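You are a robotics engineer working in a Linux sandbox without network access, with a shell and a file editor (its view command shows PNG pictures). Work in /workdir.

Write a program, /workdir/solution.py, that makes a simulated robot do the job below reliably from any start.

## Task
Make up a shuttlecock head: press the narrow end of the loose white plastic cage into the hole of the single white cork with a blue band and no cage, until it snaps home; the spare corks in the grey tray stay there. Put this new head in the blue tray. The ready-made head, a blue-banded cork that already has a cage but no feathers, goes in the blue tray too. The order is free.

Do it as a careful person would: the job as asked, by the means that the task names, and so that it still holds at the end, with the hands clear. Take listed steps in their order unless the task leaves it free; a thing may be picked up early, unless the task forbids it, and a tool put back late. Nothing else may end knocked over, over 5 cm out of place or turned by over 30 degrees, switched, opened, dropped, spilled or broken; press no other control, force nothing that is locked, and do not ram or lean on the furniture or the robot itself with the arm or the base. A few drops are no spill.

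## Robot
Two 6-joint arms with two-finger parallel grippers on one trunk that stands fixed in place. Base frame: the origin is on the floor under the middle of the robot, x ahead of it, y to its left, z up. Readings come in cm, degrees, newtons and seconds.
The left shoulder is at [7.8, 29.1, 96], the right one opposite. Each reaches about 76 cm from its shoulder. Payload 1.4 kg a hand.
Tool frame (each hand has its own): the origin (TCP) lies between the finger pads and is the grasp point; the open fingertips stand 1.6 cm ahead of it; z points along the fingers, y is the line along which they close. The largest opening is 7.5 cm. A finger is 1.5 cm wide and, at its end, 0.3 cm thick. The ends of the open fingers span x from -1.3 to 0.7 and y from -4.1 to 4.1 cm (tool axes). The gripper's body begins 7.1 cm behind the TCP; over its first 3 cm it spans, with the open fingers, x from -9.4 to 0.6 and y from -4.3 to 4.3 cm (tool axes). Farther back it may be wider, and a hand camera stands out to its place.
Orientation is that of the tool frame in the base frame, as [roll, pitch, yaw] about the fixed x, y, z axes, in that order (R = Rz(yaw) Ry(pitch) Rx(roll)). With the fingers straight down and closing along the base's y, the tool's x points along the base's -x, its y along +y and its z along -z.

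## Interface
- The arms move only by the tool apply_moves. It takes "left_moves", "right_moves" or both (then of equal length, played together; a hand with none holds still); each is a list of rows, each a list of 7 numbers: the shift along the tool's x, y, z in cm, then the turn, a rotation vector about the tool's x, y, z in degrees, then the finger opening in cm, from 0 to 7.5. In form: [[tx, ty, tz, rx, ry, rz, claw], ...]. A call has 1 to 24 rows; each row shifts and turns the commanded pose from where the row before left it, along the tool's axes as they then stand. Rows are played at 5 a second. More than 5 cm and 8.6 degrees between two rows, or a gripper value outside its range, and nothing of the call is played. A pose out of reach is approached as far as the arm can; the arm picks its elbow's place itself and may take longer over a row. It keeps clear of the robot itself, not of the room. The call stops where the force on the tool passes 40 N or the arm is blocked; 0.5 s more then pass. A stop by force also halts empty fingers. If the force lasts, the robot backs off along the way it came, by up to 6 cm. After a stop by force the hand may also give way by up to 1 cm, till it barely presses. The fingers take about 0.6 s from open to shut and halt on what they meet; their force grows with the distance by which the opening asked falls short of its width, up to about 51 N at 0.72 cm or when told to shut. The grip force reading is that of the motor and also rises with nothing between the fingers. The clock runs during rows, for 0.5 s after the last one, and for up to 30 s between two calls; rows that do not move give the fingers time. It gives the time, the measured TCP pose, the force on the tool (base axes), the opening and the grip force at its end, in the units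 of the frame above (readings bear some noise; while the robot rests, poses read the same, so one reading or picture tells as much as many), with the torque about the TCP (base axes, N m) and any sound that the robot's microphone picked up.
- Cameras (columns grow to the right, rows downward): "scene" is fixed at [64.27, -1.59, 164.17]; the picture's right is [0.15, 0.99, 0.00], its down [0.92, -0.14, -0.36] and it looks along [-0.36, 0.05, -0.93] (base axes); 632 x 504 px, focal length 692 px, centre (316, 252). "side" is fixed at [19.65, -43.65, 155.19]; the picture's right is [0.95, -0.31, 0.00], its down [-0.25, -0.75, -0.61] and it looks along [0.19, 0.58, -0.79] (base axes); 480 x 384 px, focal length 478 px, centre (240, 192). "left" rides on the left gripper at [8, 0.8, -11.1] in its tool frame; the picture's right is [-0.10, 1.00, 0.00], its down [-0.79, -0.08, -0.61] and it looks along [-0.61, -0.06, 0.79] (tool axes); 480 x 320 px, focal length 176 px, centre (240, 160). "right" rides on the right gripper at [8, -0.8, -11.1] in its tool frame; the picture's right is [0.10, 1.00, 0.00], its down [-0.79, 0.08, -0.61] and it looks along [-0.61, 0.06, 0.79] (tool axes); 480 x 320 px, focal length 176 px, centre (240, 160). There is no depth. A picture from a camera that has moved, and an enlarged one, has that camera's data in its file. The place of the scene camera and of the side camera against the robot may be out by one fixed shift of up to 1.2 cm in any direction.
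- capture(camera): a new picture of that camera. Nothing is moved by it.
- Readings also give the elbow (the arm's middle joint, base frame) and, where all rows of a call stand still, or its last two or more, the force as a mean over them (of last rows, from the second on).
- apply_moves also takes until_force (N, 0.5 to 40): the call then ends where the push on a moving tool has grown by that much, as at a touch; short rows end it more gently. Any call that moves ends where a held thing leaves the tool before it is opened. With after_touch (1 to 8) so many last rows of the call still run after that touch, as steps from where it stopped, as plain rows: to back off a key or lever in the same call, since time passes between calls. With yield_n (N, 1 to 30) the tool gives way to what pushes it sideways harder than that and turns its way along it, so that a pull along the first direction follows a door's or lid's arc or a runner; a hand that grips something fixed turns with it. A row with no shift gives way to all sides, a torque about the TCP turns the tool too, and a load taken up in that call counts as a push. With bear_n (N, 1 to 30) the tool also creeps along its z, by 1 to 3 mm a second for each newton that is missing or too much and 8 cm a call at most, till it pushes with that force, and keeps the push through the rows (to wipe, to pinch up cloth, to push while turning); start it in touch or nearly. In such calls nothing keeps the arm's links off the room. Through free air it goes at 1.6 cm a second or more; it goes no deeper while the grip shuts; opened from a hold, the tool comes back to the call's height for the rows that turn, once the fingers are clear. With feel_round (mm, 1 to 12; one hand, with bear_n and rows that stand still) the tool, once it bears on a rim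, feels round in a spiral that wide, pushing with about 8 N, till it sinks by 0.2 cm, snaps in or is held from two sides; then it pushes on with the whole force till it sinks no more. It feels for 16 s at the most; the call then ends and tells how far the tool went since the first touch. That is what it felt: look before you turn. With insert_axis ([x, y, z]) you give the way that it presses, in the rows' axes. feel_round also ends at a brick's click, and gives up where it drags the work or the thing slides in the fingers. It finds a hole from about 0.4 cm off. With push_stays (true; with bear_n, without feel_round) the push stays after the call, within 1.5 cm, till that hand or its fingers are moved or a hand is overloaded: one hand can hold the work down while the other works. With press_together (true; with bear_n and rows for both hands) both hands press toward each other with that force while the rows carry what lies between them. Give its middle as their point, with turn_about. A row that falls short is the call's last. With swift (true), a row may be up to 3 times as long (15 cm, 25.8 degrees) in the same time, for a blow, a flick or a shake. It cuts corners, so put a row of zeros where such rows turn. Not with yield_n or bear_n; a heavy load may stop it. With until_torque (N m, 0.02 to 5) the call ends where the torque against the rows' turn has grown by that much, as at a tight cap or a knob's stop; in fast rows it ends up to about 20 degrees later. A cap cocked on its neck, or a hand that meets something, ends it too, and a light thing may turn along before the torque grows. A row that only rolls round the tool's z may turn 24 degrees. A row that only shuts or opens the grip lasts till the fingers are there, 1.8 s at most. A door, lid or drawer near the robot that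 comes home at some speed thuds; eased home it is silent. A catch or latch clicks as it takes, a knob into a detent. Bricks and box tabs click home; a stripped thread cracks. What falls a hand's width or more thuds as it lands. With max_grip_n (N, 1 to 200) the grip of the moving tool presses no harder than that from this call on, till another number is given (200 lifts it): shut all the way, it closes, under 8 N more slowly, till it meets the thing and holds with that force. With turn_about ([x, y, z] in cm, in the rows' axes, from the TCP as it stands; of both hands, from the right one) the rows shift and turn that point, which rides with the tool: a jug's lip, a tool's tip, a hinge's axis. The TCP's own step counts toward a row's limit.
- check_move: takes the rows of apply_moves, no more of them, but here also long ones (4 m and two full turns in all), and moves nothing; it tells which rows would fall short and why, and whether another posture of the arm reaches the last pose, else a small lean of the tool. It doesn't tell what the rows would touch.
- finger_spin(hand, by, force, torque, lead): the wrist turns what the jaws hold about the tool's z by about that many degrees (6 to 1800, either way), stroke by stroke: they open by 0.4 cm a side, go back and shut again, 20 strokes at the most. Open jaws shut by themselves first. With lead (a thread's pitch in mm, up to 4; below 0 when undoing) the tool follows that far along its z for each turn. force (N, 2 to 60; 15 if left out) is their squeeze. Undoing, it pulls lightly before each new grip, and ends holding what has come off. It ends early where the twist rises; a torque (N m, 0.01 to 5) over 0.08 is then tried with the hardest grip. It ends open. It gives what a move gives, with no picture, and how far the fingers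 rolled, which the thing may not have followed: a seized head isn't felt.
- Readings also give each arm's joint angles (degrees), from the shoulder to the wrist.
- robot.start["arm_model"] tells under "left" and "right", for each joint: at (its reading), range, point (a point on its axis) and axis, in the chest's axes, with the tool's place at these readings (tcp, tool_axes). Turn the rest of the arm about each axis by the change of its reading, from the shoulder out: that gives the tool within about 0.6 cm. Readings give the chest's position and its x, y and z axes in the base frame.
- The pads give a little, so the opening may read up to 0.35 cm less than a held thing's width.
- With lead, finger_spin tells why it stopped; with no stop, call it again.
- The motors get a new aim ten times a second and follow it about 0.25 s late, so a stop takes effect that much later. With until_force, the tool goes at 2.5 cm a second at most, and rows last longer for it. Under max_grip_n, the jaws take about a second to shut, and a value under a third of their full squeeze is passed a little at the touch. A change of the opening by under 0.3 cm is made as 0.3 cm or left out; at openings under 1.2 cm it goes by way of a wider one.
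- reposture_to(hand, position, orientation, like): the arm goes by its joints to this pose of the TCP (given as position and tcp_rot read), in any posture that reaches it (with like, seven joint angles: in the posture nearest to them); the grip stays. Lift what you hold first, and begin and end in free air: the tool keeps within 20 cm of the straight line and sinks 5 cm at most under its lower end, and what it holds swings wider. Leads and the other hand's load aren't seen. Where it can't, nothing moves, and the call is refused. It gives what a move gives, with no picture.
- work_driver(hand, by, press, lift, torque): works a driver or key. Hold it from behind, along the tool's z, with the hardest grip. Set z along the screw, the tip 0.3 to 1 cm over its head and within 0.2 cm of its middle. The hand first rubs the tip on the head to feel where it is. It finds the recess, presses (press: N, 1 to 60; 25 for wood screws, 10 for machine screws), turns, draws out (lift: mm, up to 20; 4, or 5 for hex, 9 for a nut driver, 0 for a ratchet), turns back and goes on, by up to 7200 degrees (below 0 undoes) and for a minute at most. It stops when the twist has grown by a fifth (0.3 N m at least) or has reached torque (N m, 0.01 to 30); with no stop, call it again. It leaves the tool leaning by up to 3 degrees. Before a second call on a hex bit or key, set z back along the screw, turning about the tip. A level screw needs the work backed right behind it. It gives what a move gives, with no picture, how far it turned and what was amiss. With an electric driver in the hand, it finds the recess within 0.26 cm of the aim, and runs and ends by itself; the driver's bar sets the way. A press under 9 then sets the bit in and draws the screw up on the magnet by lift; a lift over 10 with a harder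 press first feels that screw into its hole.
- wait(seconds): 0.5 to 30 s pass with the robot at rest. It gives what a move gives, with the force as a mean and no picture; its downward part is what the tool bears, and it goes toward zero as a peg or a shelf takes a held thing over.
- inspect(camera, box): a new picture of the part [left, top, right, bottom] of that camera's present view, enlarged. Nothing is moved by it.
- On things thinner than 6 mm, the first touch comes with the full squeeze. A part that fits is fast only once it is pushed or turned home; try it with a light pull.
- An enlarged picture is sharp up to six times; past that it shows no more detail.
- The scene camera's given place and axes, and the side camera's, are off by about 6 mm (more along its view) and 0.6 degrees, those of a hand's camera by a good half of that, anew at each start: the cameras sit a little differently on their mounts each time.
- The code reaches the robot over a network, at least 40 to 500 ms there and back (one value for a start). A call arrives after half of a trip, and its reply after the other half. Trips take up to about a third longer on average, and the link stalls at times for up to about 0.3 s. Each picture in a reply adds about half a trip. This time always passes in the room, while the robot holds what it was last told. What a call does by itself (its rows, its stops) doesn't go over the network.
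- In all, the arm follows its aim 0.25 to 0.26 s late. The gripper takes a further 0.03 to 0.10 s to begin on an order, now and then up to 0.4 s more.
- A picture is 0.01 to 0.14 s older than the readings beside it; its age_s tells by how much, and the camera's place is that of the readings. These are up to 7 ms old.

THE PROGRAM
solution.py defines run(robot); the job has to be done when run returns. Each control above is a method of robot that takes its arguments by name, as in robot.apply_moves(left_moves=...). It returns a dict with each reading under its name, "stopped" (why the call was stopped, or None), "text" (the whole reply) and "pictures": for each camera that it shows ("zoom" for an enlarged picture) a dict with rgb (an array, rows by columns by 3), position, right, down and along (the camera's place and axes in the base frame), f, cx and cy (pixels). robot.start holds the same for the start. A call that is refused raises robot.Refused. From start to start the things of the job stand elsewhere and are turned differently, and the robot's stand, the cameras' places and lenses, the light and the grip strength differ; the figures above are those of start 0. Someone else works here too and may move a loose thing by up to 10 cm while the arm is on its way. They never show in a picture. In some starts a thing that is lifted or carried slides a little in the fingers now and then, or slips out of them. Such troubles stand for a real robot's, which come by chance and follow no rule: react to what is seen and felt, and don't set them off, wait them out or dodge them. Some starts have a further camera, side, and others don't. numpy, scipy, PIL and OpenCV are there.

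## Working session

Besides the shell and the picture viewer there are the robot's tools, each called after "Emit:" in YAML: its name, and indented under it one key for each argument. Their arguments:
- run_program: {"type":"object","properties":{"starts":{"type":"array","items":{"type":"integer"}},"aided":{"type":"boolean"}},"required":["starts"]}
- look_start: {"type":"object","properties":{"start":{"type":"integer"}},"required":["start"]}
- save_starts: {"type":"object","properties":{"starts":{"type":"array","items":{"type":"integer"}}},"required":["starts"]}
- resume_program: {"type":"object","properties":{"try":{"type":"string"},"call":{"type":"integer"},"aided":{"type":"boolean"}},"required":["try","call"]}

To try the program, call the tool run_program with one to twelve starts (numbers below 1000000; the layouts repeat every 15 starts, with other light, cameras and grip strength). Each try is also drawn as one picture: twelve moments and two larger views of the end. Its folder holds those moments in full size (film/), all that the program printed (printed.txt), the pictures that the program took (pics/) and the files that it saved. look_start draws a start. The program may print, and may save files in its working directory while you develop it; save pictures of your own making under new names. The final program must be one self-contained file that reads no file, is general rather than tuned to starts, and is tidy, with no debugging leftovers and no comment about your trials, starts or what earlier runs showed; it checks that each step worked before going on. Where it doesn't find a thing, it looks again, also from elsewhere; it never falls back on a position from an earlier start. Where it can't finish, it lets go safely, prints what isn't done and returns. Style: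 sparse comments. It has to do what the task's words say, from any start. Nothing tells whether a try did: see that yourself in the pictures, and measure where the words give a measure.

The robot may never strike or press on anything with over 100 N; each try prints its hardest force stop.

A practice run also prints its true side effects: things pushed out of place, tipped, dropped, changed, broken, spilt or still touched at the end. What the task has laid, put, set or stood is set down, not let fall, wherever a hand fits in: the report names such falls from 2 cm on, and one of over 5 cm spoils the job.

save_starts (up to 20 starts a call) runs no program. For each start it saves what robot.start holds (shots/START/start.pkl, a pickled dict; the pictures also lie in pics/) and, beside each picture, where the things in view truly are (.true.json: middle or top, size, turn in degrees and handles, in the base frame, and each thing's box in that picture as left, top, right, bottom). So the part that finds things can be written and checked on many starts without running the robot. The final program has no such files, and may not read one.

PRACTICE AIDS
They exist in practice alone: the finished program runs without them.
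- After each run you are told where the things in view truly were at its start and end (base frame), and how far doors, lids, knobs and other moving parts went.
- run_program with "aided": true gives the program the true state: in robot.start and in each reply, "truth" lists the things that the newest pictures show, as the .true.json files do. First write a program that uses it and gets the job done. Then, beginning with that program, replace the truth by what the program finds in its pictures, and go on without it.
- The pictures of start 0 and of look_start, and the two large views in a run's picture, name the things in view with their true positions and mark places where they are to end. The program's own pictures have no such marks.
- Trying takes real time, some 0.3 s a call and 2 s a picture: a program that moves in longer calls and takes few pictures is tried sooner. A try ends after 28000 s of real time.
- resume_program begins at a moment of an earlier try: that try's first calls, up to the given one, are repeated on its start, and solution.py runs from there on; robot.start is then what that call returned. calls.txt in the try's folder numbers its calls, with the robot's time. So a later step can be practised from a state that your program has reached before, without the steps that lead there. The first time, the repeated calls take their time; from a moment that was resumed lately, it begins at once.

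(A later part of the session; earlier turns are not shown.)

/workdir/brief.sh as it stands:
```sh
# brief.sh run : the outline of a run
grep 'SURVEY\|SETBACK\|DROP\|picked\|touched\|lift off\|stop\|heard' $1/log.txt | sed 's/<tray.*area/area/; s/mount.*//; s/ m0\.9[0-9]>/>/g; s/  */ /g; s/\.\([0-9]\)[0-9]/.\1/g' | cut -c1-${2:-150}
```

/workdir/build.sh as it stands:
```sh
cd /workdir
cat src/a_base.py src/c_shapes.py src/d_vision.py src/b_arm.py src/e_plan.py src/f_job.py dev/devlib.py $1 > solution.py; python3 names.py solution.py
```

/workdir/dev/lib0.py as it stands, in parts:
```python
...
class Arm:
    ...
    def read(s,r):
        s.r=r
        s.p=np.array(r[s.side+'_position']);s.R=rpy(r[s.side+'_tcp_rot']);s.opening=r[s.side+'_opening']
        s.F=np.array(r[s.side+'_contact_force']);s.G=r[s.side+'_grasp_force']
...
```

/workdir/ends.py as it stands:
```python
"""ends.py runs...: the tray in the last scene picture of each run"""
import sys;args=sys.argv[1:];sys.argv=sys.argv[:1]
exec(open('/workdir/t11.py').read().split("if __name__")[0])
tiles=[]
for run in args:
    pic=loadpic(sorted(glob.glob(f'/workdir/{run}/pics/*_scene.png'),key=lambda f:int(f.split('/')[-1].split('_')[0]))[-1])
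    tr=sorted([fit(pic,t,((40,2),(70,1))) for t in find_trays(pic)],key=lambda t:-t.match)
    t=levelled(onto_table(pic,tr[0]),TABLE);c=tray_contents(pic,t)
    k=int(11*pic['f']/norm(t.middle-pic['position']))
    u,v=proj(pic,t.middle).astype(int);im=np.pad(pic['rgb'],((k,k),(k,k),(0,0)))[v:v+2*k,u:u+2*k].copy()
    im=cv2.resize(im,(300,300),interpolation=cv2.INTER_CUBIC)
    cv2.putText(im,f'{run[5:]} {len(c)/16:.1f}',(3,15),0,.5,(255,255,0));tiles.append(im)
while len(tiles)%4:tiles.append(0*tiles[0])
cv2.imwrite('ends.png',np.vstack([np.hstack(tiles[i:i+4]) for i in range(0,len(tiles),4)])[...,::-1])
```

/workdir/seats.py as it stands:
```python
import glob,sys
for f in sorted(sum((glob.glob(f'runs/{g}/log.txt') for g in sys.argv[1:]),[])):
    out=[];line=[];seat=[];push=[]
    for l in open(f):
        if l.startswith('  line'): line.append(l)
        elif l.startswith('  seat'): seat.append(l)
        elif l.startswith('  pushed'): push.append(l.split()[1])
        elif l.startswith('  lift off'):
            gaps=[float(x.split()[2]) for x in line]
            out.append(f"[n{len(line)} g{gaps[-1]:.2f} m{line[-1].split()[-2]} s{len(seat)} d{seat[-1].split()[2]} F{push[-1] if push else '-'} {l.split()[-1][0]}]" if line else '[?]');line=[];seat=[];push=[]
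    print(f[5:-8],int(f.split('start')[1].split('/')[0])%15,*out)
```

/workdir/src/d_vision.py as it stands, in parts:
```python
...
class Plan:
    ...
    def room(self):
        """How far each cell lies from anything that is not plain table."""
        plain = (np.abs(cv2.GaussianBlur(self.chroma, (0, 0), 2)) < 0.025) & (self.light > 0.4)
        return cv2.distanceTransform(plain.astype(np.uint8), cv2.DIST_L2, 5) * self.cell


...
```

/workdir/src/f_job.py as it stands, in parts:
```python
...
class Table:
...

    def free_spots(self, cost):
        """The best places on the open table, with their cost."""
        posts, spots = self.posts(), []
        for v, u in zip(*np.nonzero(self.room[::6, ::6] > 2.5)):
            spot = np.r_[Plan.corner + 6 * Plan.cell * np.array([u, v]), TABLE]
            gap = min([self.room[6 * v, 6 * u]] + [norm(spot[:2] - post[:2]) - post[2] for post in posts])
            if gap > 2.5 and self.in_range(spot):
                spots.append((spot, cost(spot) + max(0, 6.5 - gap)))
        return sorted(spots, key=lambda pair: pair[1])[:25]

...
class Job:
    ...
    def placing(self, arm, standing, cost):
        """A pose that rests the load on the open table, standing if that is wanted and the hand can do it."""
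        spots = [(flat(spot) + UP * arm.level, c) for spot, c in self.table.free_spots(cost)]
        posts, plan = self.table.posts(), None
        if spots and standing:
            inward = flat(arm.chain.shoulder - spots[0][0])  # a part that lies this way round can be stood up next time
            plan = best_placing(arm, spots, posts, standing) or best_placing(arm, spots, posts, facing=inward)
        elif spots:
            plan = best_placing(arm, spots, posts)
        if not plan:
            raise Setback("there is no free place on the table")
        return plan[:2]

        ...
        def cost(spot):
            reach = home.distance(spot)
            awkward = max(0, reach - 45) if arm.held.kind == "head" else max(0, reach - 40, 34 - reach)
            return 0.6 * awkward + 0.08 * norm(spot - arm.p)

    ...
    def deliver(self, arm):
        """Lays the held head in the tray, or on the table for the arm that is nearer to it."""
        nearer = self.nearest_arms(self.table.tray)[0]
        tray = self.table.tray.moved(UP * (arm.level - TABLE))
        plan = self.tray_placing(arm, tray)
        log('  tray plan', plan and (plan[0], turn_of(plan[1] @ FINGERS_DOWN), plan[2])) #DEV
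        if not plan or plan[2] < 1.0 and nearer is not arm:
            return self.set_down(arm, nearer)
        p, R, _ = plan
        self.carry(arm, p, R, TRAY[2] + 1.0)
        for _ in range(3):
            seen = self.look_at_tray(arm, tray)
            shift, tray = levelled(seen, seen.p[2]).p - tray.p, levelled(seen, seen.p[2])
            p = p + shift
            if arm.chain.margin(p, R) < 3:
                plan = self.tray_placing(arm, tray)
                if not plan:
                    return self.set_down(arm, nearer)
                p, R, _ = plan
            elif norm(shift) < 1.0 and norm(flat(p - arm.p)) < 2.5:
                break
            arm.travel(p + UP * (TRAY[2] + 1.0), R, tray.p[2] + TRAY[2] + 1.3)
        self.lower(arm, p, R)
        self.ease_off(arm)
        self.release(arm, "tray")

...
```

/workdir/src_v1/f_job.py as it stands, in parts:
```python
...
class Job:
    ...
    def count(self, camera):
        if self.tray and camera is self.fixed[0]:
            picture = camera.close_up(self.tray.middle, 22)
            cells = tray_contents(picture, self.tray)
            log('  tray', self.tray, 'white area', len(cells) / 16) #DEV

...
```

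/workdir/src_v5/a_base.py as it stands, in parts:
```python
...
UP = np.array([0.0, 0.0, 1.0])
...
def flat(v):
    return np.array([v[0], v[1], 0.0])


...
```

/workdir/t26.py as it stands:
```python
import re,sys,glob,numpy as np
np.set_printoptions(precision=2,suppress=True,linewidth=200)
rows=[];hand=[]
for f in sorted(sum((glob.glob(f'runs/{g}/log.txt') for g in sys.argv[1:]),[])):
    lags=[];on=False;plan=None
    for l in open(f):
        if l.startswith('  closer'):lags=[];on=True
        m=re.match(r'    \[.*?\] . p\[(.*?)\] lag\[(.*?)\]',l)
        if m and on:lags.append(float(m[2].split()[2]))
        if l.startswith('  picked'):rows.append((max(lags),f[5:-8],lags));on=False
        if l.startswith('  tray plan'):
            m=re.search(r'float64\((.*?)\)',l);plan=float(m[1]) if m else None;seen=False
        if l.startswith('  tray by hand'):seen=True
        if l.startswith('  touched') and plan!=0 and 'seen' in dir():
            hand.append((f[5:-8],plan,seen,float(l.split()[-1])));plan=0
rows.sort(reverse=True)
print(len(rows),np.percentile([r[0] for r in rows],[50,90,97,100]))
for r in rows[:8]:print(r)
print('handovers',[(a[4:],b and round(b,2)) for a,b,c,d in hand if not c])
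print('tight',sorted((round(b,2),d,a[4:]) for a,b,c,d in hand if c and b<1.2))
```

```bash
cd /workdir && grep -v '  pic$' runs/033_start4003/log.txt | grep -v candidate | cut -c1-170 | sed -n '12,62p'
```

```text
SETBACK the fingers met something on their way to the head
    [194.3] r p[ 35.53 -18.7   84.41] lag[-0.31 -0.05 -0.59] Fz-3.2 o5.59  
    [199.8] r p[ 30.85 -40.44  96.16] lag[ 0.07  0.26 -0.36] Fz-1.5 o7.49  
    [200.6] r p[ 30.45 -41.19  96.55] lag[-0.03  0.24 -0.45] Fz-3.4 o7.49  
  scan scene
SURVEY <head [ 37.6  -21.21  76.56] t81 y139 m0.93> <tray [ 36.89 -11.68  77.  ] t0 y8 m0.95> area 16.81
  grasp (-0.55, np.float64(0.69), array([  0.  ,   0.  , -40.74]))
    [208.6] r p[ 38.22 -22.    84.88] lag[-0.16 -0.11  0.33] Fz0.3 o7.49  
  closer <head [ 37.84 -20.52  76.91] t82 y137 m0.95>
    [210.8] r p[ 38.97 -21.16  81.06] lag[ 0.24 -0.1   0.5 ] Fz1.5 o4.39  
  track <head [ 37.78 -20.43  76.8 ] t82 y137 m0.95> shift [-0.06  0.09 -0.11]
    [212.0] r p[ 38.75 -21.16  80.52] lag[ 0.3  -0.12  0.47] Fz1.8 o4.39  
    [213.2] r p[ 38.62 -20.99  78.51] lag[0.37 0.03 0.46] Fz1.2 o4.39  
  track <head [ 37.74 -20.47  76.74] t82 y137 m0.91> shift [-0.04 -0.04 -0.06]
    [214.6] r p[ 38.41 -21.12  77.15] lag[0.27 0.04 0.39] Fz2.1 o4.39  
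    [217.4] r p[ 38.4  -21.15  77.12] lag[0.26 0.01 0.36] Fz0.8 o2.66  
  picked; level 75.22 mount [array([ 0.34, -0.31,  0.14])]
    [218.4] r p[ 37.73 -21.28  78.8 ] lag[-0.41 -0.12 -0.56] Fz-2.5 o2.66  
  held <head [0.85 0.03 0.5 ] t98 y0 m0.89> grip at [3.28 0.04 0.15] 1 spin 22.25 o 2.66
  tray plan (array([ 40.81, -10.5 ,  79.49]), array([  2.61, -44.65, -35.76]), np.float64(0.30151428721715634))
    [224.7] r p[ 37.81 -21.36  82.39] lag[-0.33 -0.2  -0.48] Fz-3.2 o2.66  
    [227.2] r p[ 40.63 -10.56  84.57] lag[-0.18 -0.06 -0.22] Fz-1.3 o2.66  
  tray by hand <tray [ 37.73 -10.04  76.82] t1 y4 m0.96> shift [ 0.82  1.65 -0.4 ]
    [228.5] r p[41.27 -9.11 83.58] lag[-0.37 -0.25 -0.01] Fz1.1 o2.66  
  tray by hand <tray [ 37.93 -10.36  76.51] t1 y4 m0.96> shift [ 0.2  -0.27 -0.31]
    [229.7] r p[41.64 -9.03 83.55] lag[-0.41 -0.12 -0.04] Fz1.0 o2.66  
    [231.3] r p[42.3  -8.66 80.8 ] lag[0.04 0.39 0.48] Fz1.3 o2.66  
    [232.1] r p[42.3  -8.68 80.52] lag[0.04 0.37 0.45] Fz1.5 o2.66  
    [232.9] r p[42.33 -8.65 80.21] lag[0.07 0.39 0.39] Fz0.8 o2.66  
    [233.7] r p[42.29 -8.74 80.04] lag[0.04 0.3  0.47] Fz1.8 o2.66  
    [234.5] r p[42.27 -8.77 79.81] lag[0.02 0.23 0.49] Fz2.0 o2.66  
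    [235.3] r p[42.35 -8.67 79.65] lag[0.08 0.28 0.58] Fz2.7 o2.64  
    [236.1] r p[42.37 -8.63 79.64] lag[0.13 0.31 0.82] Fz5.7 o2.64  
    [236.9] r p[42.7  -8.53 79.63] lag[0.49 0.43 1.06] Fz4.4 o2.64  
  touched True above nominal 0.85
    [237.9] r p[42.8  -8.57 79.69] lag[0.6  0.39 0.52] Fz0.7 o2.64  
    [239.2] r p[42.56 -8.75 79.51] lag[0.36 0.21 0.34] Fz0.6 o3.14  
    [240.3] r p[42.45 -8.81 79.45] lag[0.25 0.15 0.28] Fz-0.1 o3.84  
    [242.4] r p[ 41.44 -10.17  84.63] lag[ 0.09  0.16 -0.32] Fz-1.7 o3.84  
    [243.2] r p[ 41.46 -10.22  84.72] lag[ 0.12  0.13 -0.28] Fz-1.8 o3.84  
    [248.6] r p[ 31.86 -40.05  95.7 ] lag[-0.05  0.03 -0.38] Fz-2.9 o7.44  
    [249.6] r p[ 30.42 -41.34  96.58] lag[-0.06  0.09 -0.42] Fz-1.4 o7.44  
  scan scene
SURVEY <tray [ 37.56 -11.34  77.  ] t0 y9 m0.96> area 32.06
```

```bash
cd /workdir && python3 - <<'E'
def sub(f,a,b):
    s=open(f).read();assert s.count(a)==1,(f,a,s.count(a));open(f,'w').write(s.replace(a,b))
f='src/f_job.py'
sub(f,'''    def free_spots(self, cost):
        """The best places on the open table, with their cost."""
''','''    def free_spots(self, cost, room):
        """The best places on the open table, with their cost; that grows where they have less than this room."""
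''')
sub(f,"cost(spot) + max(0, 6.5 - gap)","cost(spot) + max(0, room - gap)")
sub(f,'''        spots = [(flat(spot) + UP * arm.level, c) for spot, c in self.table.free_spots(cost)]
''','''        room = 6.5 if standing else 10.0  # what is laid down may roll
        spots = [(flat(spot) + UP * arm.level, c) for spot, c in self.table.free_spots(cost, room)]
''')
sub(f,"if not plan or plan[2] < 1.0 and nearer is not arm:","if not plan or plan[2] < 0.55 and nearer is not arm:")
E
bash build.sh
```

```text
undefined: []
```

Emit:
run_program:
  starts: [5010,5011,5012,5013,5016,5018,5019,5021,5022,5023,5024,5015]

```text
start 5010: the program ran to its end; ended at 224 s after 180 calls; force stops 0; side effects: none; picture: runs/034_start5010/film.png
truly, at the start (base frame, cm): blue-banded cork middle [52.7, 9.5, 76.1], turned 122.0 degrees; heads tray middle [37.2, -15.8, 76.7], turned 20.0 degrees; head cork middle [57.3, 16.1, 76.3], turned 84.0 degrees; stalk frame middle [45.0, 20.0, 77.0], turned -90.0 degrees; stalk frame middle [57.6, 18.7, 76.6], turned 84.0 degrees; feather middle [46.7, 48.0, 76.1], turned -140.0 degrees; feather middle [47.7, 48.1, 76.2], turned -145.0 degrees; feather middle [46.0, 48.3, 75.2], turned -170.0 degrees; feather middle [46.2, 50.0, 75.2], turned -172.0 degrees; feather middle [50.0, 48.8, 75.9], turned 173.0 degrees; feather middle [44.1, 52.5, 76.1], turned -122.0 degrees; feather middle [47.7, 49.9, 76.0], turned 165.0 degrees; feather middle [46.9, 51.4, 76.8], turned 175.0 degrees; feather middle [45.3, 51.6, 75.3], turned -170.0 degrees; feather middle [47.3, 50.5, 76.2], turned 126.0 degrees; feather middle [50.2, 49.9, 75.7], turned -177.0 degrees
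truly, at the end (base frame, cm): blue-banded cork middle [40.9, -15.4, 76.7], turned 177.0 degrees; heads tray middle [37.2, -15.8, 76.7], turned 20.0 degrees; head cork middle [34.9, -17.5, 76.7], turned 11.0 degrees; feather middle [46.7, 48.0, 76.1], turned -140.0 degrees; feather middle [44.1, 52.5, 76.1], turned -122.0 degrees; feather middle [46.0, 48.3, 75.2], turned -170.0 degrees; feather middle [47.7, 48.1, 76.2], turned -145.0 degrees; feather middle [46.2, 50.0, 75.2], turned -172.0 degrees; feather middle [45.3, 51.6, 75.3], turned -170.0 degrees; feather middle [46.9, 51.4, 76.8], turned 175.0 degrees; feather middle [44.7, 52.7, 75.3], turned -168.0 degrees; feather middle [47.7, 49.9, 76.0], turned 165.0 degrees; feather middle [47.3, 50.5, 76.2], turned 126.0 degrees; feather middle [46.9, 53.2, 76.7], turned 157.0 degrees; feather middle [44.4, 54.6, 75.2], turned -174.0 degrees; feather middle [49.3, 51.5, 76.9], turned -175.0 degrees
Both heads lie in the blue tray.
END in tray 2 area 28.125 snapped True t 221.8 cpu 44

start 5011: the program ran to its end; ended at 189 s after 143 calls; force stops 0; side effects: none; picture: runs/034_start5011/film.png
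truly, at the start (base frame, cm): blue-banded cork middle [34.9, 11.6, 76.1], turned -162.0 degrees; heads tray middle [47.3, -19.9, 76.7], turned -122.0 degrees; head cork middle [57.3, 16.1, 76.3], turned 84.0 degrees; stalk frame middle [45.0, 20.0, 77.0], turned -90.0 degrees; stalk frame middle [57.6, 18.7, 76.6], turned 84.0 degrees; feather middle [46.6, 48.0, 76.1], turned -140.0 degrees; feather middle [47.6, 48.1, 76.2], turned -145.0 degrees; feather middle [45.9, 48.3, 75.2], turned -170.0 degrees; clear tape roll middle [57.7, -0.1, 75.7], turned -90.0 degrees; feather middle [46.2, 50.0, 75.2], turned -172.0 degrees; feather middle [50.0, 48.8, 75.9], turned 173.0 degrees; feather middle [44.0, 52.5, 76.1], turned -122.0 degrees; feather middle [47.7, 49.9, 76.0], turned 165.0 degrees; feather middle [46.9, 51.4, 76.8], turned 175.0 degrees; feather middle [45.3, 51.6, 75.3], turned -170.0 degrees; black-banded cork middle [65.4, 10.1, 76.2], turned -31.0 degrees
truly, at the end (base frame, cm): blue-banded cork middle [45.8, -22.6, 76.7], turned -155.0 degrees; heads tray middle [47.4, -20.0, 76.7], turned -122.0 degrees; head cork middle [51.9, -20.3, 76.7], turned 149.0 degrees; feather middle [46.6, 48.0, 76.1], turned -140.0 degrees; feather middle [44.0, 52.5, 76.1], turned -122.0 degrees; feather middle [45.9, 48.3, 75.2], turned -170.0 degrees; feather middle [47.6, 48.1, 76.2], turned -145.0 degrees; feather middle [46.2, 50.0, 75.2], turned -172.0 degrees; feather middle [45.3, 51.6, 75.3], turned -170.0 degrees; feather middle [46.9, 51.4, 76.8], turned 175.0 degrees; feather middle [44.7, 52.7, 75.3], turned -168.0 degrees; feather middle [47.7, 49.9, 76.0], turned 165.0 degrees; feather middle [47.3, 50.5, 76.2], turned 126.0 degrees; feather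 middle [46.9, 53.2, 76.7], turned 157.0 degrees; feather middle [44.4, 54.6, 75.2], turned -174.0 degrees; feather middle [49.3, 51.5, 76.9], turned -175.0 degrees
Both heads lie in the blue tray.
END in tray 2 area 23.875 snapped True t 185.3 cpu 44

start 5012: the program ran to its end; ended at 203 s after 188 calls; force stops 0; side effects: none; picture: runs/034_start5012/film.png
truly, at the start (base frame, cm): blue-banded cork middle [35.1, 0.4, 76.1], turned 153.0 degrees; heads tray middle [39.4, -13.0, 76.7], turned -31.0 degrees; head cork middle [57.3, 16.1, 76.3], turned 84.0 degrees; stalk frame middle [45.0, 20.0, 77.0], turned -90.0 degrees; stalk frame middle [57.6, 18.7, 76.6], turned 84.0 degrees; clear tape roll middle [57.7, -0.1, 75.7], turned -90.0 degrees; feather middle [61.9, -17.0, 75.2], turned -98.0 degrees; black-banded cork middle [65.4, 10.1, 76.2], turned -31.0 degrees; bare cork middle [64.4, 4.6, 76.3], turned -90.0 degrees; feather middle [46.6, 48.0, 76.1], turned -140.0 degrees; feather middle [63.5, -16.7, 75.3], turned -85.0 degrees; cork band middle [66.1, 9.6, 76.4], turned -31.0 degrees; feather middle [47.6, 48.1, 76.2], turned -145.0 degrees
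truly, at the end (base frame, cm): blue-banded cork middle [37.6, -12.8, 76.7], turned 127.0 degrees; heads tray middle [39.4, -13.0, 76.7], turned -31.0 degrees; head cork middle [43.5, -14.7, 76.7], turned -150.0 degrees; feather middle [46.6, 48.0, 76.1], turned -140.0 degrees; feather middle [44.0, 52.5, 76.1], turned -122.0 degrees; feather middle [45.9, 48.3, 75.2], turned -170.0 degrees; feather middle [47.6, 48.1, 76.2], turned -145.0 degrees; feather middle [46.2, 50.0, 75.2], turned -172.0 degrees; feather middle [45.3, 51.6, 75.3], turned -170.0 degrees; feather middle [46.9, 51.4, 76.8], turned 175.0 degrees; feather middle [44.7, 52.7, 75.3], turned -168.0 degrees; feather middle [47.7, 49.9, 76.0], turned 165.0 degrees; feather middle [47.3, 50.5, 76.2], turned 126.0 degrees; feather middle [46.9, 53.2, 76.7], turned 157.0 degrees; feather middle [44.4, 54.6, 75.2], turned -174.0 degrees; feather middle [49.3, 51.5, 76.9], turned -175.0 degrees
Both heads lie in the blue tray.
END in tray 2 area 28.375 snapped True t 199.9 cpu 39

start 5013: the program ran to its end; ended at 168 s after 127 calls; force stops 0; side effects: none; picture: runs/034_start5013/film.png
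truly, at the start (base frame, cm): blue-banded cork middle [41.6, 8.1, 76.1], turned 46.0 degrees; heads tray middle [36.7, -20.3, 76.7], turned 37.0 degrees; head cork middle [57.3, 11.1, 76.3], turned 84.0 degrees; stalk frame middle [45.0, 15.0, 77.0], turned -90.0 degrees; clear tape roll middle [57.7, -5.2, 75.7], turned -90.0 degrees; stalk frame middle [57.6, 13.7, 76.6], turned 84.0 degrees; feather middle [46.7, 43.0, 76.1], turned -140.0 degrees; feather middle [47.7, 43.1, 76.2], turned -145.0 degrees; feather middle [46.0, 43.3, 75.2], turned -170.0 degrees; feather middle [46.2, 45.0, 75.2], turned -172.0 degrees; feather middle [44.1, 47.5, 76.1], turned -122.0 degrees; feather middle [50.0, 43.8, 75.9], turned 173.0 degrees; feather middle [47.7, 44.9, 76.0], turned 165.0 degrees; feather middle [45.3, 46.6, 75.3], turned -170.0 degrees; feather middle [46.9, 46.4, 76.8], turned 175.0 degrees; bare cork middle [64.4, -0.5, 76.3], turned -90.0 degrees
truly, at the end (base frame, cm): blue-banded cork middle [39.7, -18.6, 76.7], turned 86.0 degrees; heads tray middle [36.8, -19.8, 76.7], turned 37.0 degrees; head cork middle [32.5, -21.3, 76.7], turned -24.0 degrees; feather middle [44.1, 47.5, 76.1], turned -122.0 degrees; feather middle [46.7, 43.0, 76.1], turned -140.0 degrees; feather middle [46.9, 46.4, 76.8], turned 175.0 degrees; feather middle [46.0, 43.3, 75.2], turned -170.0 degrees; feather middle [44.4, 49.6, 75.2], turned -174.0 degrees; feather middle [47.7, 43.1, 76.2], turned -145.0 degrees; feather middle [49.3, 46.5, 76.9], turned -175.0 degrees; feather middle [47.5, 50.4, 76.1], turned 178.0 degrees; feather middle [50.0, 43.8, 75.9], turned 173.0 degrees; feather middle [49.8, 46.2, 76.0], turned -170.0 degrees; feather middle [45.0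, 52.5, 75.2], turned 167.0 degrees; stalk frame middle [35.0, -22.2, 77.1], turned -24.0 degrees; feather middle [45.3, 54.1, 75.2], turned 178.0 degrees
Both heads lie in the blue tray.
END in tray 2 area 28.125 snapped True t 166.3 cpu 26

start 5016: the program ran to its end; ended at 322 s after 271 calls; force stops 0; side effects: none; picture: runs/034_start5016/film.png
truly, at the start (base frame, cm): blue-banded cork middle [44.3, -3.7, 76.1], turned 71.0 degrees; heads tray middle [53.6, -27.3, 76.7], turned -7.0 degrees; head cork middle [62.3, 11.1, 76.3], turned 84.0 degrees; stalk frame middle [50.0, 15.0, 77.0], turned -90.0 degrees; stalk frame middle [62.6, 13.7, 76.6], turned 84.0 degrees
truly, at the end (base frame, cm): blue-banded cork middle [57.4, -28.7, 76.7], turned -26.0 degrees; heads tray middle [54.0, -27.3, 76.7], turned -7.0 degrees; head cork middle [50.6, -27.1, 76.7], turned 63.0 degrees; feather middle [51.6, 43.0, 76.1], turned -140.0 degrees; stalk frame middle [53.2, -27.1, 77.1], turned 63.0 degrees; stalk frame middle [58.7, -26.4, 77.1], turned -49.0 degrees
Both heads lie in the blue tray.
END in tray 2 area 33.4375 snapped True t 321.1 cpu 59

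start 5018: the program ran to its end; ended at 250 s after 202 calls; force stops 0; side effects: none; picture: runs/034_start5018/film.png
truly, at the start (base frame, cm): blue-banded cork middle [30.8, 3.1, 76.1], turned 76.0 degrees; heads tray middle [45.2, -22.9, 76.7], turned 175.0 degrees; head cork middle [52.3, 16.1, 76.3], turned 84.0 degrees; stalk frame middle [40.0, 20.0, 77.0], turned -90.0 degrees; clear tape roll middle [52.7, -0.1, 75.7], turned -90.0 degrees; stalk frame middle [52.6, 18.7, 76.6], turned 84.0 degrees; feather middle [56.9, -17.0, 75.2], turned -98.0 degrees; feather middle [58.5, -16.7, 75.3], turned -85.0 degrees; bare cork middle [59.4, 4.6, 76.3], turned -90.0 degrees; black-banded cork middle [60.4, 10.1, 76.2], turned -31.0 degrees; cork band middle [61.1, 9.6, 76.4], turned -31.0 degrees; feather middle [41.6, 48.0, 76.1], turned -140.0 degrees; feather middle [42.6, 48.1, 76.2], turned -145.0 degrees; feather middle [40.9, 48.3, 75.2], turned -170.0 degrees; feather middle [41.2, 50.0, 75.2], turned -172.0 degrees; feather middle [45.0, 48.8, 75.9], turned 173.0 degrees
truly, at the end (base frame, cm): blue-banded cork middle [48.9, -23.0, 76.7], turned 177.0 degrees; heads tray middle [45.2, -22.9, 76.7], turned 175.0 degrees; head cork middle [41.7, -23.0, 76.7], turned 6.0 degrees; feather middle [41.6, 48.0, 76.1], turned -140.0 degrees; feather middle [40.9, 48.3, 75.2], turned -170.0 degrees; feather middle [39.0, 52.5, 76.1], turned -122.0 degrees; feather middle [39.4, 54.6, 75.2], turned -174.0 degrees; stalk frame middle [44.3, -22.8, 77.1], turned 6.0 degrees; stalk frame middle [49.0, -20.7, 77.8], turned -10.0 degrees; feather middle [56.9, -17.0, 75.2], turned -98.0 degrees; feather middle [58.5, -16.7,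 75.3], turned -85.0 degrees; cork band middle [69.7, 45.2, 76.8], turned -90.0 degrees; black-banded cork middle [69.7, 45.2, 76.0], turned -90.0 degrees
Both heads lie in the blue tray.
END in tray 2 area 27.625 snapped True t 247.8 cpu 58

start 5019: the program ran to its end; ended at 321 s after 290 calls; force stops 0; side effects: none; picture: runs/034_start5019/film.png
truly, at the start (base frame, cm): blue-banded cork middle [39.1, 7.7, 76.1], turned -158.0 degrees; heads tray middle [46.7, -15.5, 76.7], turned 161.0 degrees; head cork middle [57.3, 16.1, 76.3], turned 84.0 degrees; stalk frame middle [45.0, 20.0, 77.0], turned -90.0 degrees; stalk frame middle [57.6, 18.7, 76.6], turned 84.0 degrees; clear tape roll middle [57.7, -0.1, 75.7], turned -90.0 degrees; feather middle [46.6, 48.0, 76.1], turned -140.0 degrees; feather middle [47.6, 48.1, 76.2], turned -145.0 degrees; feather middle [45.9, 48.3, 75.2], turned -170.0 degrees; feather middle [61.9, -17.0, 75.2], turned -98.0 degrees; feather middle [46.2, 50.0, 75.2], turned -172.0 degrees; feather middle [50.0, 48.8, 75.9], turned 173.0 degrees; feather middle [44.0, 52.5, 76.1], turned -122.0 degrees; feather middle [47.7, 49.9, 76.0], turned 165.0 degrees; feather middle [46.9, 51.4, 76.8], turned 175.0 degrees; feather middle [47.3, 50.5, 76.2], turned 126.0 degrees
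truly, at the end (base frame, cm): blue-banded cork middle [45.1, -13.3, 76.7], turned -125.0 degrees; heads tray middle [46.7, -15.5, 76.7], turned 161.0 degrees; head cork middle [44.9, -17.2, 76.7], turned 4.0 degrees; stalk frame middle [47.5, -17.0, 77.1], turned 4.0 degrees; stalk frame middle [42.9, -12.0, 77.1], turned -124.0 degrees; feather middle [61.9, -17.0, 75.2], turned -98.0 degrees
Looking again, as the cork is not where it was.
Both heads lie in the blue tray.
END in tray 2 area 22.5625 snapped True t 320.3 cpu 49

start 5021: the program ran to its end; ended at 213 s after 130 calls; force stops 0; side effects: none; picture: runs/034_start5021/film.png
truly, at the start (base frame, cm): blue-banded cork middle [37.9, 0.7, 76.1], turned 84.0 degrees; heads tray middle [40.8, -12.3, 76.7], turned 180.0 degrees; head cork middle [57.3, 16.1, 76.3], turned 84.0 degrees; stalk frame middle [45.0, 20.0, 77.0], turned -90.0 degrees; stalk frame middle [57.6, 18.7, 76.6], turned 84.0 degrees; feather middle [46.7, 48.0, 76.1], turned -140.0 degrees; feather middle [47.7, 48.1, 76.2], turned -145.0 degrees; clear tape roll middle [57.7, -0.2, 75.7], turned -90.0 degrees; feather middle [46.0, 48.3, 75.2], turned -170.0 degrees; feather middle [46.2, 50.0, 75.2], turned -172.0 degrees; black-banded cork middle [65.4, 10.1, 76.2], turned -31.0 degrees; feather middle [50.0, 48.8, 75.9], turned 173.0 degrees; cork band middle [66.1, 9.6, 76.4], turned -31.0 degrees; feather middle [47.7, 49.9, 76.0], turned 165.0 degrees; feather middle [44.1, 52.5, 76.1], turned -122.0 degrees; feather middle [46.9, 51.4, 76.8], turned 175.0 degrees
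truly, at the end (base frame, cm): blue-banded cork middle [45.3, -11.9, 76.7], turned 171.0 degrees; heads tray middle [40.8, -12.3, 76.7], turned 180.0 degrees; head cork middle [36.1, -13.1, 76.7], turned -41.0 degrees; feather middle [46.7, 48.0, 76.1], turned -140.0 degrees; feather middle [44.1, 52.5, 76.1], turned -122.0 degrees; feather middle [46.0, 48.3, 75.2], turned -170.0 degrees; feather middle [47.7, 48.1, 76.2], turned -145.0 degrees; feather middle [46.2, 50.0, 75.2], turned -172.0 degrees; feather middle [46.9, 51.4, 76.8], turned 175.0 degrees; feather middle [47.7, 49.9, 76.0], turned 165.0 degrees; feather middle [44.4, 54.6, 75.2], turned -174.0 degrees; feather middle [49.3, 51.5, 76.9], turned -175.0 degrees; feather middle [50.0, 48.8, 75.9], turned 173.0 degrees; feather middle [45.7, 55.0, 76.2], turned 153.0 degrees; feather middle [49.8, 51.2, 76.0], turned -170.0 degrees; feather middle [50.6, 52.4, 76.6], turned 172.0 degrees
Both heads lie in the blue tray.
END in tray 2 area 31.5625 snapped True t 206.4 cpu 28

start 5022: the program ran to its end; ended at 172 s after 141 calls; force stops 0; side effects: none; picture: runs/034_start5022/film.png
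truly, at the start (base frame, cm): blue-banded cork middle [37.4, 6.2, 76.1], turned 110.0 degrees; heads tray middle [37.3, -26.3, 76.7], turned 47.0 degrees; head cork middle [57.3, 11.1, 76.3], turned 84.0 degrees; stalk frame middle [45.0, 15.0, 77.0], turned -90.0 degrees; stalk frame middle [57.6, 13.7, 76.6], turned 84.0 degrees; feather middle [46.6, 43.0, 76.1], turned -140.0 degrees; feather middle [47.6, 43.1, 76.2], turned -145.0 degrees; feather middle [45.9, 43.3, 75.2], turned -170.0 degrees; feather middle [46.2, 45.0, 75.2], turned -172.0 degrees; feather middle [50.0, 43.8, 75.9], turned 173.0 degrees; feather middle [44.0, 47.5, 76.1], turned -122.0 degrees; feather middle [47.7, 44.9, 76.0], turned 165.0 degrees; feather middle [46.9, 46.4, 76.8], turned 175.0 degrees; feather middle [45.3, 46.6, 75.3], turned -170.0 degrees; feather middle [47.3, 45.5, 76.2], turned 126.0 degrees; feather middle [50.2, 44.9, 75.7], turned -177.0 degrees
truly, at the end (base frame, cm): blue-banded cork middle [35.0, -30.2, 76.7], turned 58.0 degrees; heads tray middle [37.3, -26.3, 76.7], turned 47.0 degrees; head cork middle [38.6, -24.2, 76.7], turned 1.0 degrees; stalk frame middle [32.8, -28.8, 77.1], turned -125.0 degrees; feather middle [44.0, 47.5, 76.1], turned -122.0 degrees; feather middle [46.6, 43.0, 76.1], turned -140.0 degrees; feather middle [44.7, 47.7, 75.3], turned -168.0 degrees; feather middle [46.9, 46.4, 76.8], turned 175.0 degrees; feather middle [45.3, 46.6, 75.3], turned -170.0 degrees; feather middle [45.9, 43.3, 75.2], turned -170.0 degrees; feather middle [46.2, 45.0, 75.2], turned -172.0 degrees; feather middle [44.4, 49.6, 75.2], turned -174.0 degrees; feather middle [47.6, 43.1, 76.2], turned -145.0 degrees; feather middle [46.9,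 48.2, 76.7], turned 157.0 degrees; stalk frame middle [39.3, -26.8, 77.1], turned 1.0 degrees; feather middle [47.3, 45.5, 76.2], turned 126.0 degrees
Both heads lie in the blue tray.
END in tray 2 area 28.25 snapped True t 167.4 cpu 33

start 5023: the program ran to its end; ended at 252 s after 165 calls; force stops 0; side effects: none; picture: runs/034_start5023/film.png
truly, at the start (base frame, cm): blue-banded cork middle [33.8, 1.3, 76.1], turned 96.0 degrees; heads tray middle [37.2, -11.3, 76.7], turned 9.0 degrees; head cork middle [57.3, 16.1, 76.3], turned 84.0 degrees; stalk frame middle [45.0, 20.0, 77.0], turned -90.0 degrees; stalk frame middle [57.6, 18.7, 76.6], turned 84.0 degrees; feather middle [46.7, 48.0, 76.1], turned -140.0 degrees; feather middle [47.7, 48.1, 76.2], turned -145.0 degrees; feather middle [46.0, 48.3, 75.2], turned -170.0 degrees; feather middle [46.2, 50.0, 75.2], turned -172.0 degrees; clear tape roll middle [57.7, -0.2, 75.7], turned -90.0 degrees; feather middle [50.0, 48.8, 75.9], turned 173.0 degrees; feather middle [44.1, 52.5, 76.1], turned -122.0 degrees; feather middle [47.7, 49.9, 76.0], turned 165.0 degrees; feather middle [45.3, 51.6, 75.3], turned -170.0 degrees; feather middle [46.9, 51.4, 76.8], turned 175.0 degrees; feather middle [47.3, 50.5, 76.2], turned 126.0 degrees
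truly, at the end (base frame, cm): blue-banded cork middle [36.2, -9.2, 76.7], turned 130.0 degrees; heads tray middle [37.2, -11.3, 76.7], turned 9.0 degrees; head cork middle [35.6, -12.1, 76.7], turned -2.0 degrees; feather middle [46.7, 48.0, 76.1], turned -140.0 degrees; feather middle [44.1, 52.5, 76.1], turned -122.0 degrees; feather middle [46.0, 48.3, 75.2], turned -170.0 degrees; feather middle [47.7, 48.1, 76.2], turned -145.0 degrees; feather middle [46.2, 50.0, 75.2], turned -172.0 degrees; feather middle [46.9, 51.4, 76.8], turned 175.0 degrees; feather middle [47.7, 49.9, 76.0], turned 165.0 degrees; feather middle [46.9, 53.2, 76.7], turned 157.0 degrees; feather middle [44.4, 54.6, 75.2], turned -174.0 degrees; feather middle [49.3, 51.5, 76.9], turned -175.0 degrees; feather middle [50.0, 48.8, 75.9], turned 173.0 degrees; feather middle [45.7, 55.0, 76.2], turned 153.0 degrees; feather middle [49.8, 51.2, 76.0], turned -170.0 degrees
Both heads lie in the blue tray.
END in tray 2 area 35.25 snapped True t 247.4 cpu 48

start 5024: the program ran to its end; ended at 281 s after 236 calls; force stops 0; side effects: none; picture: runs/034_start5024/film.png
truly, at the start (base frame, cm): blue-banded cork middle [46.5, 2.0, 76.1], turned 6.0 degrees; heads tray middle [46.6, -26.1, 76.7], turned -49.0 degrees; head cork middle [57.3, 6.1, 76.3], turned 84.0 degrees; stalk frame middle [45.0, 10.0, 77.0], turned -90.0 degrees; stalk frame middle [57.6, 8.7, 76.6], turned 84.0 degrees; feather middle [46.7, 38.0, 76.1], turned -140.0 degrees; feather middle [47.7, 38.1, 76.2], turned -145.0 degrees; feather middle [46.0, 38.3, 75.2], turned -170.0 degrees; clear tape roll middle [57.7, -10.2, 75.7], turned -90.0 degrees; feather middle [46.2, 40.0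, 75.2], turned -172.0 degrees; feather middle [44.1, 42.5, 76.1], turned -122.0 degrees; feather middle [50.0, 38.8, 75.9], turned 173.0 degrees; feather middle [47.7, 39.9, 76.0], turned 165.0 degrees; feather middle [45.3, 41.6, 75.3], turned -170.0 degrees; feather middle [46.9, 41.4, 76.8], turned 175.0 degrees; feather middle [47.3, 40.5, 76.2], turned 126.0 degrees
truly, at the end (base frame, cm): blue-banded cork middle [43.6, -25.1, 76.7], turned -104.0 degrees; heads tray middle [46.2, -25.8, 76.7], turned -49.0 degrees; head cork middle [46.4, -29.1, 76.7], turned 41.0 degrees; feather middle [44.1, 42.5, 76.1], turned -122.0 degrees; feather middle [44.7, 42.7, 75.3], turned -168.0 degrees; feather middle [44.4, 44.6, 75.2], turned -174.0 degrees; feather middle [46.9, 41.4, 76.8], turned 175.0 degrees; feather middle [45.3, 41.6, 75.3], turned -170.0 degrees; feather middle [46.9, 43.2, 76.7], turned 157.0 degrees; feather middle [45.7, 45.0, 76.2], turned 153.0 degrees; feather middle [46.2, 40.0, 75.2], turned -172.0 degrees; feather middle [46.0, 38.3, 75.2], turned -170.0 degrees; feather middle [47.3, 40.5, 76.2], turned 126.0 degrees; feather middle [46.7, 38.0, 76.1], turned -140.0 degrees; feather middle [45.0, 47.5, 75.2], turned 167.0 degrees; feather middle [48.4, 44.3, 76.4], turned -154.0 degrees
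Both heads lie in the blue tray.
END in tray 2 area 28.25 snapped True t 275.6 cpu 66

start 5015: the program ran to its end; ended at 308 s after 243 calls; force stops 0; side effects: none; picture: runs/034_start5015/film.png
truly, at the start (base frame, cm): blue-banded cork middle [48.9, 1.5, 76.1], turned 36.0 degrees; heads tray middle [46.0, -23.0, 76.7], turned 46.0 degrees; head cork middle [57.3, 16.1, 76.3], turned 84.0 degrees; stalk frame middle [45.0, 20.0, 77.0], turned -90.0 degrees; stalk frame middle [57.6, 18.7, 76.6], turned 84.0 degrees; clear tape roll middle [57.7, -0.1, 75.7], turned -90.0 degrees; feather middle [46.6, 48.0, 76.1], turned -140.0 degrees; feather middle [47.6, 48.1, 76.2], turned -145.0 degrees; feather middle [45.9, 48.3, 75.2], turned -170.0 degrees; black-banded cork middle [65.4, 10.1, 76.2], turned -31.0 degrees; bare cork middle [64.4, 4.6, 76.3], turned -90.0 degrees; cork band middle [66.1, 9.6, 76.4], turned -31.0 degrees; feather middle [46.2, 50.0, 75.2], turned -172.0 degrees; feather middle [61.9, -17.0, 75.2], turned -98.0 degrees; feather middle [50.0, 48.8, 75.9], turned 173.0 degrees; feather middle [44.0, 52.5, 76.1], turned -122.0 degrees
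truly, at the end (base frame, cm): blue-banded cork middle [45.3, -23.4, 76.6], turned 29.0 degrees; heads tray middle [46.0, -23.0, 76.7], turned 46.0 degrees; head cork middle [49.9, -19.8, 76.7], turned -135.0 degrees; feather middle [46.6, 48.0, 76.1], turned -140.0 degrees; feather middle [44.0, 52.5, 76.1], turned -122.0 degrees; feather middle [45.9, 48.3, 75.2], turned -170.0 degrees; feather middle [47.6, 48.1, 76.2], turned -145.0 degrees; feather middle [46.2, 50.0, 75.2], turned -172.0 degrees; feather middle [45.3, 51.6, 75.3], turned -170.0 degrees; feather middle [46.9, 51.4, 76.8], turned 175.0 degrees; feather middle [44.7, 52.7, 75.3], turned -168.0 degrees; feather middle [47.3, 50.5, 76.2], turned 126.0 degrees; feather middle [47.7, 49.9, 76.0], turned 165.0 degrees; feather middle [46.9, 53.2, 76.7], turned 157.0 degrees; feather middle [44.4, 54.6, 75.2], turned -174.0 degrees; feather middle [49.3, 51.5, 76.9], turned -175.0 degrees
Both heads lie in the blue tray.
END in tray 2 area 23.8125 snapped True t 304.9 cpu 57
```

```bash
cd /workdir; cp -r src src_v6; python3 seats.py '034_*'; bash brief.sh runs/034_start5019 | cut -c1-170; python3 ends.py runs/034_*; python3 t26.py '034_*' | tail -2
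```

```text
034_start5010 0 [n9 g0.39 m0.91 s7 d0.45 F20 T]
034_start5011 1 [n8 g0.56 m0.90 s9 d0.37 F23 T]
034_start5012 2 [n8 g0.40 m0.87 s22 d0.24 F- F] [n9 g0.40 m0.86 s15 d0.38 F20 T]
034_start5013 3 [n8 g0.50 m0.91 s8 d0.44 F17 T]
034_start5015 5 [n10 g0.38 m0.90 s14 d0.29 F23 T]
034_start5016 6 [n10 g0.42 m0.89 s15 d0.30 F20 T]
034_start5018 8 [n10 g0.38 m0.91 s8 d0.28 F17 T]
034_start5019 9 [n9 g0.47 m0.92 s22 d0.15 F- F] [n8 g0.51 m0.93 s13 d0.41 F23 T]
034_start5021 11 [n10 g0.47 m0.87 s8 d0.42 F20 T]
034_start5022 12 [n10 g0.49 m0.91 s12 d0.41 F20 T]
034_start5023 13 [n9 g0.42 m0.79 s7 d0.37 F20 T]
034_start5024 14 [n7 g0.49 m0.92 s8 d0.35 F26 T]
SURVEY <head [58.6 17.6 76.5] t80 y84> <cork [40.2 7.2 76.5] t1 y180> <cage [46.0 19.6 77.1] t1 y165> area 0.0
 picked; level 75.1 
 touched True above nominal 0.4
SURVEY <cork [40.2 7.2 76.5] t2 y176> <cage [46.0 19.6 77.1] t1 y159> area 14.1
 picked; level 75.2 
 lift off <head [0.3 0.0 2.7] t168 y-172 m-0.0> False
SETBACK the cork is not where it was
SURVEY <cork [39.8 7.5 76.5] t29 y45> area 16.8
 touched True above nominal -0.1
SURVEY <cork [39.8 7.5 76.5] t29 y45> <cage [42.0 37.2 77.1] t1 y155> area 14.0
 picked; level 75.2 
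 touched True above nominal -0.2
SURVEY <cork [39.1 15.6 76.5] t2 y160> <cage [42.0 37.1 77.1] t1 y147> area 14.1
 picked; level 75.2 
 [287.6] l p[37.3 15.8 81.0] lag[ 0.6 -0.3 0.6] Fz2.8 o3.8 ['heard: snap']
 lift off <head [ 0.3 -0.0 2.7] t169 y180> True
 touched True above nominal 0.7
SURVEY area 22.5
handovers [('start5016', None), ('start5016', None), ('start5018', None), ('start5018', -0.26), ('start5023', 0.51), ('start5024', None)]
tight [(-0.26, 0.74, 'start5023'), (0.28, 0.24, 'start5018'), (0.39, 1.06, 'start5016'), (0.6, 0.68, 'start5010'), (0.67, 0.57, 'start5015'), (0.71, 0.45, 'start5011'), (0.73, 0.02, 'start5015'), (0.79, 0.55, 'start5022'), (1.06, 0.01, 'start5021'), (1.07, 0.54, 'start5022'), (1.1, 0.88, 'start5024'), (1.11, 0.2, 'start5024'), (1.12, 0.77, 'start5019'), (1.16, 0.04, 'start5023'), (1.19, 1.11, 'start5021')]
```

View /workdir/v/ends.png

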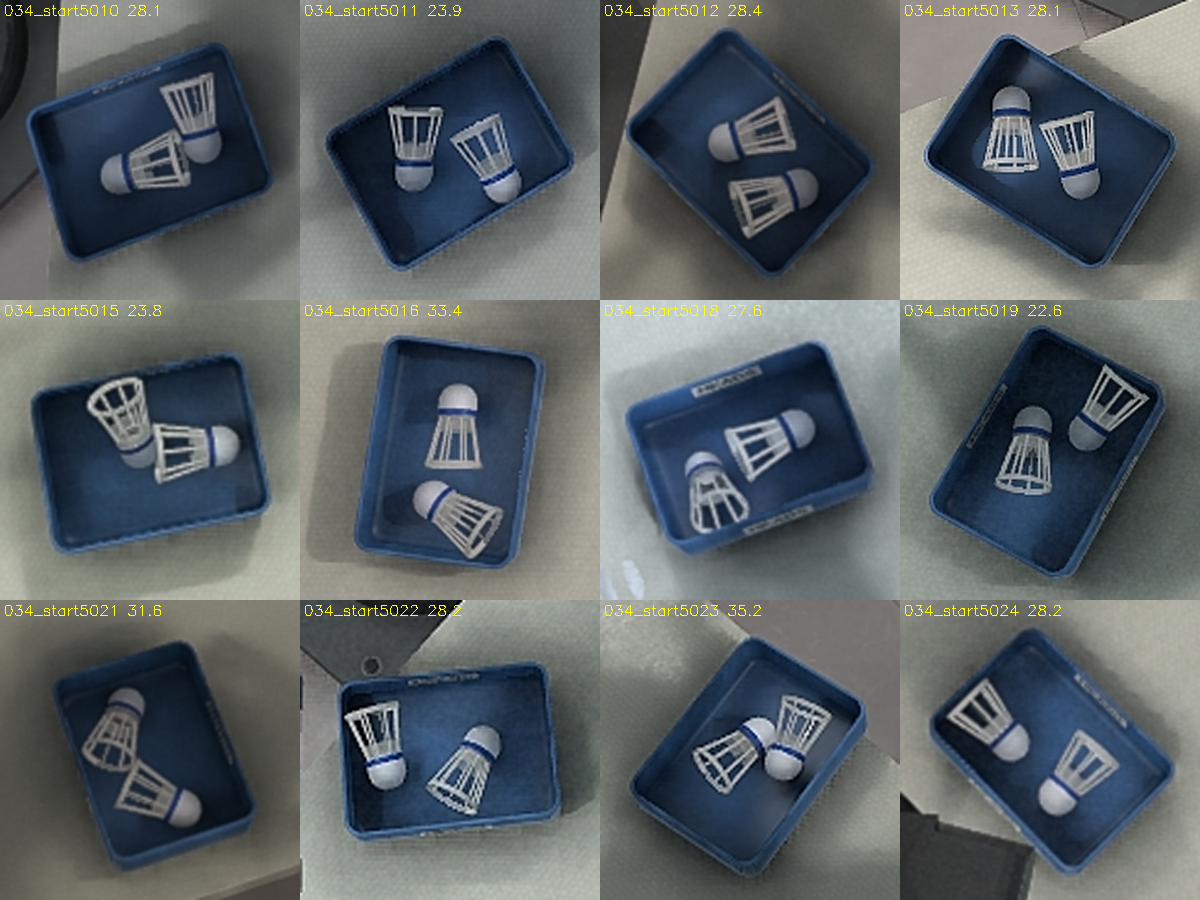

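```bash
cd /workdir && for r in 5012 5019; do echo == $r; grep -E '^  (seat|lift off|line)' runs/034_start$r/log.txt | awk '/lift off/{exit} {print}' | tail -26 | cut -c1-110; done
```

```text
== 5012
  line gap 0.75 aside [0.24 0.02 0.  ] twist [-0.06 -0.5   0.  ] m 0.87 0.93
  line gap 0.46 aside [ 0.26 -0.15  0.  ] twist [-0.18 -1.   -0.  ] m 0.86 0.89
  line gap 0.42 aside [ 0.06 -0.11  0.  ] twist [-0.03 -0.63  0.  ] m 0.86 0.91
  line gap 0.40 aside [-0.07 -0.01 -0.  ] twist [ 0.25 -0.54  0.  ] m 0.87 0.92
  seat depth -0.40 force 0.2 aside [ 0.11 -0.04  0.  ] top -0.07
  seat depth -0.42 force 1.1 aside [ 0.17 -0.11  0.  ] top -0.07
  seat depth -0.24 force 1.1 aside [ 0.14 -0.11  0.  ] top -0.07
  seat depth -0.21 force 1.7 aside [ 0.16 -0.12  0.  ] top -0.07
  seat depth -0.20 force 2.5 aside [ 0.13 -0.13  0.  ] top -0.07
  seat depth -0.15 force 3.0 aside [ 0.23 -0.19  0.  ] top -0.15
  seat depth -0.15 force 3.8 aside [ 0.15 -0.2   0.  ] top -0.15
  seat depth -0.17 force 3.9 aside [ 0.23 -0.15  0.  ] top -0.15
  seat depth -0.15 force 3.8 aside [ 0.13 -0.16  0.  ] top -0.15
  seat depth -0.15 force 3.9 aside [-0.02 -0.12 -0.  ] top -0.15
  seat depth -0.14 force 3.9 aside [ 0.03 -0.06  0.  ] top -0.15
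  seat depth -0.16 force 3.9 aside [ 0.07 -0.01  0.  ] top -0.15
  seat depth -0.16 force 4.0 aside [ 0.01 -0.04  0.  ] top -0.15
  seat depth -0.15 force 3.9 aside [-0.   -0.02  0.  ] top -0.15
  seat depth -0.14 force 3.9 aside [0.04 0.06 0.  ] top -0.15
  seat depth -0.15 force 3.9 aside [-0.04 -0.   -0.  ] top -0.15
  seat depth -0.14 force 3.9 aside [-0.03  0.04 -0.  ] top -0.15
  seat depth -0.15 force 3.9 aside [-0.05  0.03 -0.  ] top -0.15
  seat depth -0.14 force 3.9 aside [-0.09  0.02 -0.  ] top -0.15
  seat depth -0.13 force 3.8 aside [-0.04  0.05 -0.  ] top -0.15
  seat depth -0.13 force 3.8 aside [-0.03  0.05 -0.  ] top -0.15
  seat depth 0.24 force 2.4 aside [-0.3   0.27 -0.  ] top -0.15
== 5019
  line gap 0.63 aside [ 0.02  0.12 -0.  ] twist [ 0.07 -0.28  0.  ] m 0.91 0.94
  line gap 0.63 aside [-0.01  0.14 -0.  ] twist [ 0.1  -0.21  0.  ] m 0.92 0.95
  line gap 0.47 aside [0.12 0.07 0.  ] twist [-0.05 -0.47  0.  ] m 0.92 0.93
  line gap 0.47 aside [0.1  0.03 0.  ] twist [-0.07 -0.47  0.  ] m 0.92 0.93
  seat depth -0.47 force 1.4 aside [-0.06 -0.06 -0.  ] top -0.07
  seat depth -0.40 force 1.9 aside [ 0.   -0.06  0.  ] top -0.07
  seat depth -0.32 force 2.5 aside [ 0.06 -0.13  0.  ] top -0.07
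  seat depth -0.08 force 2.3 aside [0.1  0.02 0.  ] top -0.07
  seat depth -0.07 force 3.1 aside [ 0.15 -0.01  0.  ] top -0.07
  seat depth 0.01 force 3.6 aside [ 0.19 -0.16  0.01] top -0.07
  seat depth 0.00 force 3.6 aside [ 0.27 -0.08  0.01] top -0.07
  seat depth 0.11 force 3.2 aside [-0.07  0.14 -0.  ] top -0.07
  seat depth 0.12 force 4.0 aside [-0.05  0.13 -0.  ] top -0.07
  seat depth 0.13 force 4.0 aside [-0.09  0.1  -0.  ] top -0.07
  seat depth 0.13 force 4.0 aside [-0.09  0.09 -0.  ] top -0.07
  seat depth 0.10 force 4.1 aside [-0.08 -0.01 -0.  ] top -0.07
  seat depth 0.10 force 4.1 aside [-0.04  0.04 -0.  ] top -0.07
  seat depth 0.10 force 4.0 aside [-0.06  0.   -0.  ] top -0.07
  seat depth 0.15 force 3.9 aside [0.01 0.02 0.  ] top -0.07
  seat depth 0.15 force 3.9 aside [0.01 0.03 0.  ] top -0.07
  seat depth 0.14 force 3.9 aside [-0.04 -0.05 -0.  ] top -0.07
  seat depth 0.15 force 3.8 aside [-0.02 -0.01 -0.  ] top -0.07
  seat depth 0.15 force 3.9 aside [-0.   -0.03  0.  ] top -0.07
  seat depth 0.14 force 3.9 aside [-0.01 -0.02 -0.  ] top -0.07
  seat depth 0.16 force 3.8 aside [0.06 0.04 0.  ] top -0.07
  seat depth 0.15 force 3.8 aside [ 0.03 -0.01  0.  ] top -0.07
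```

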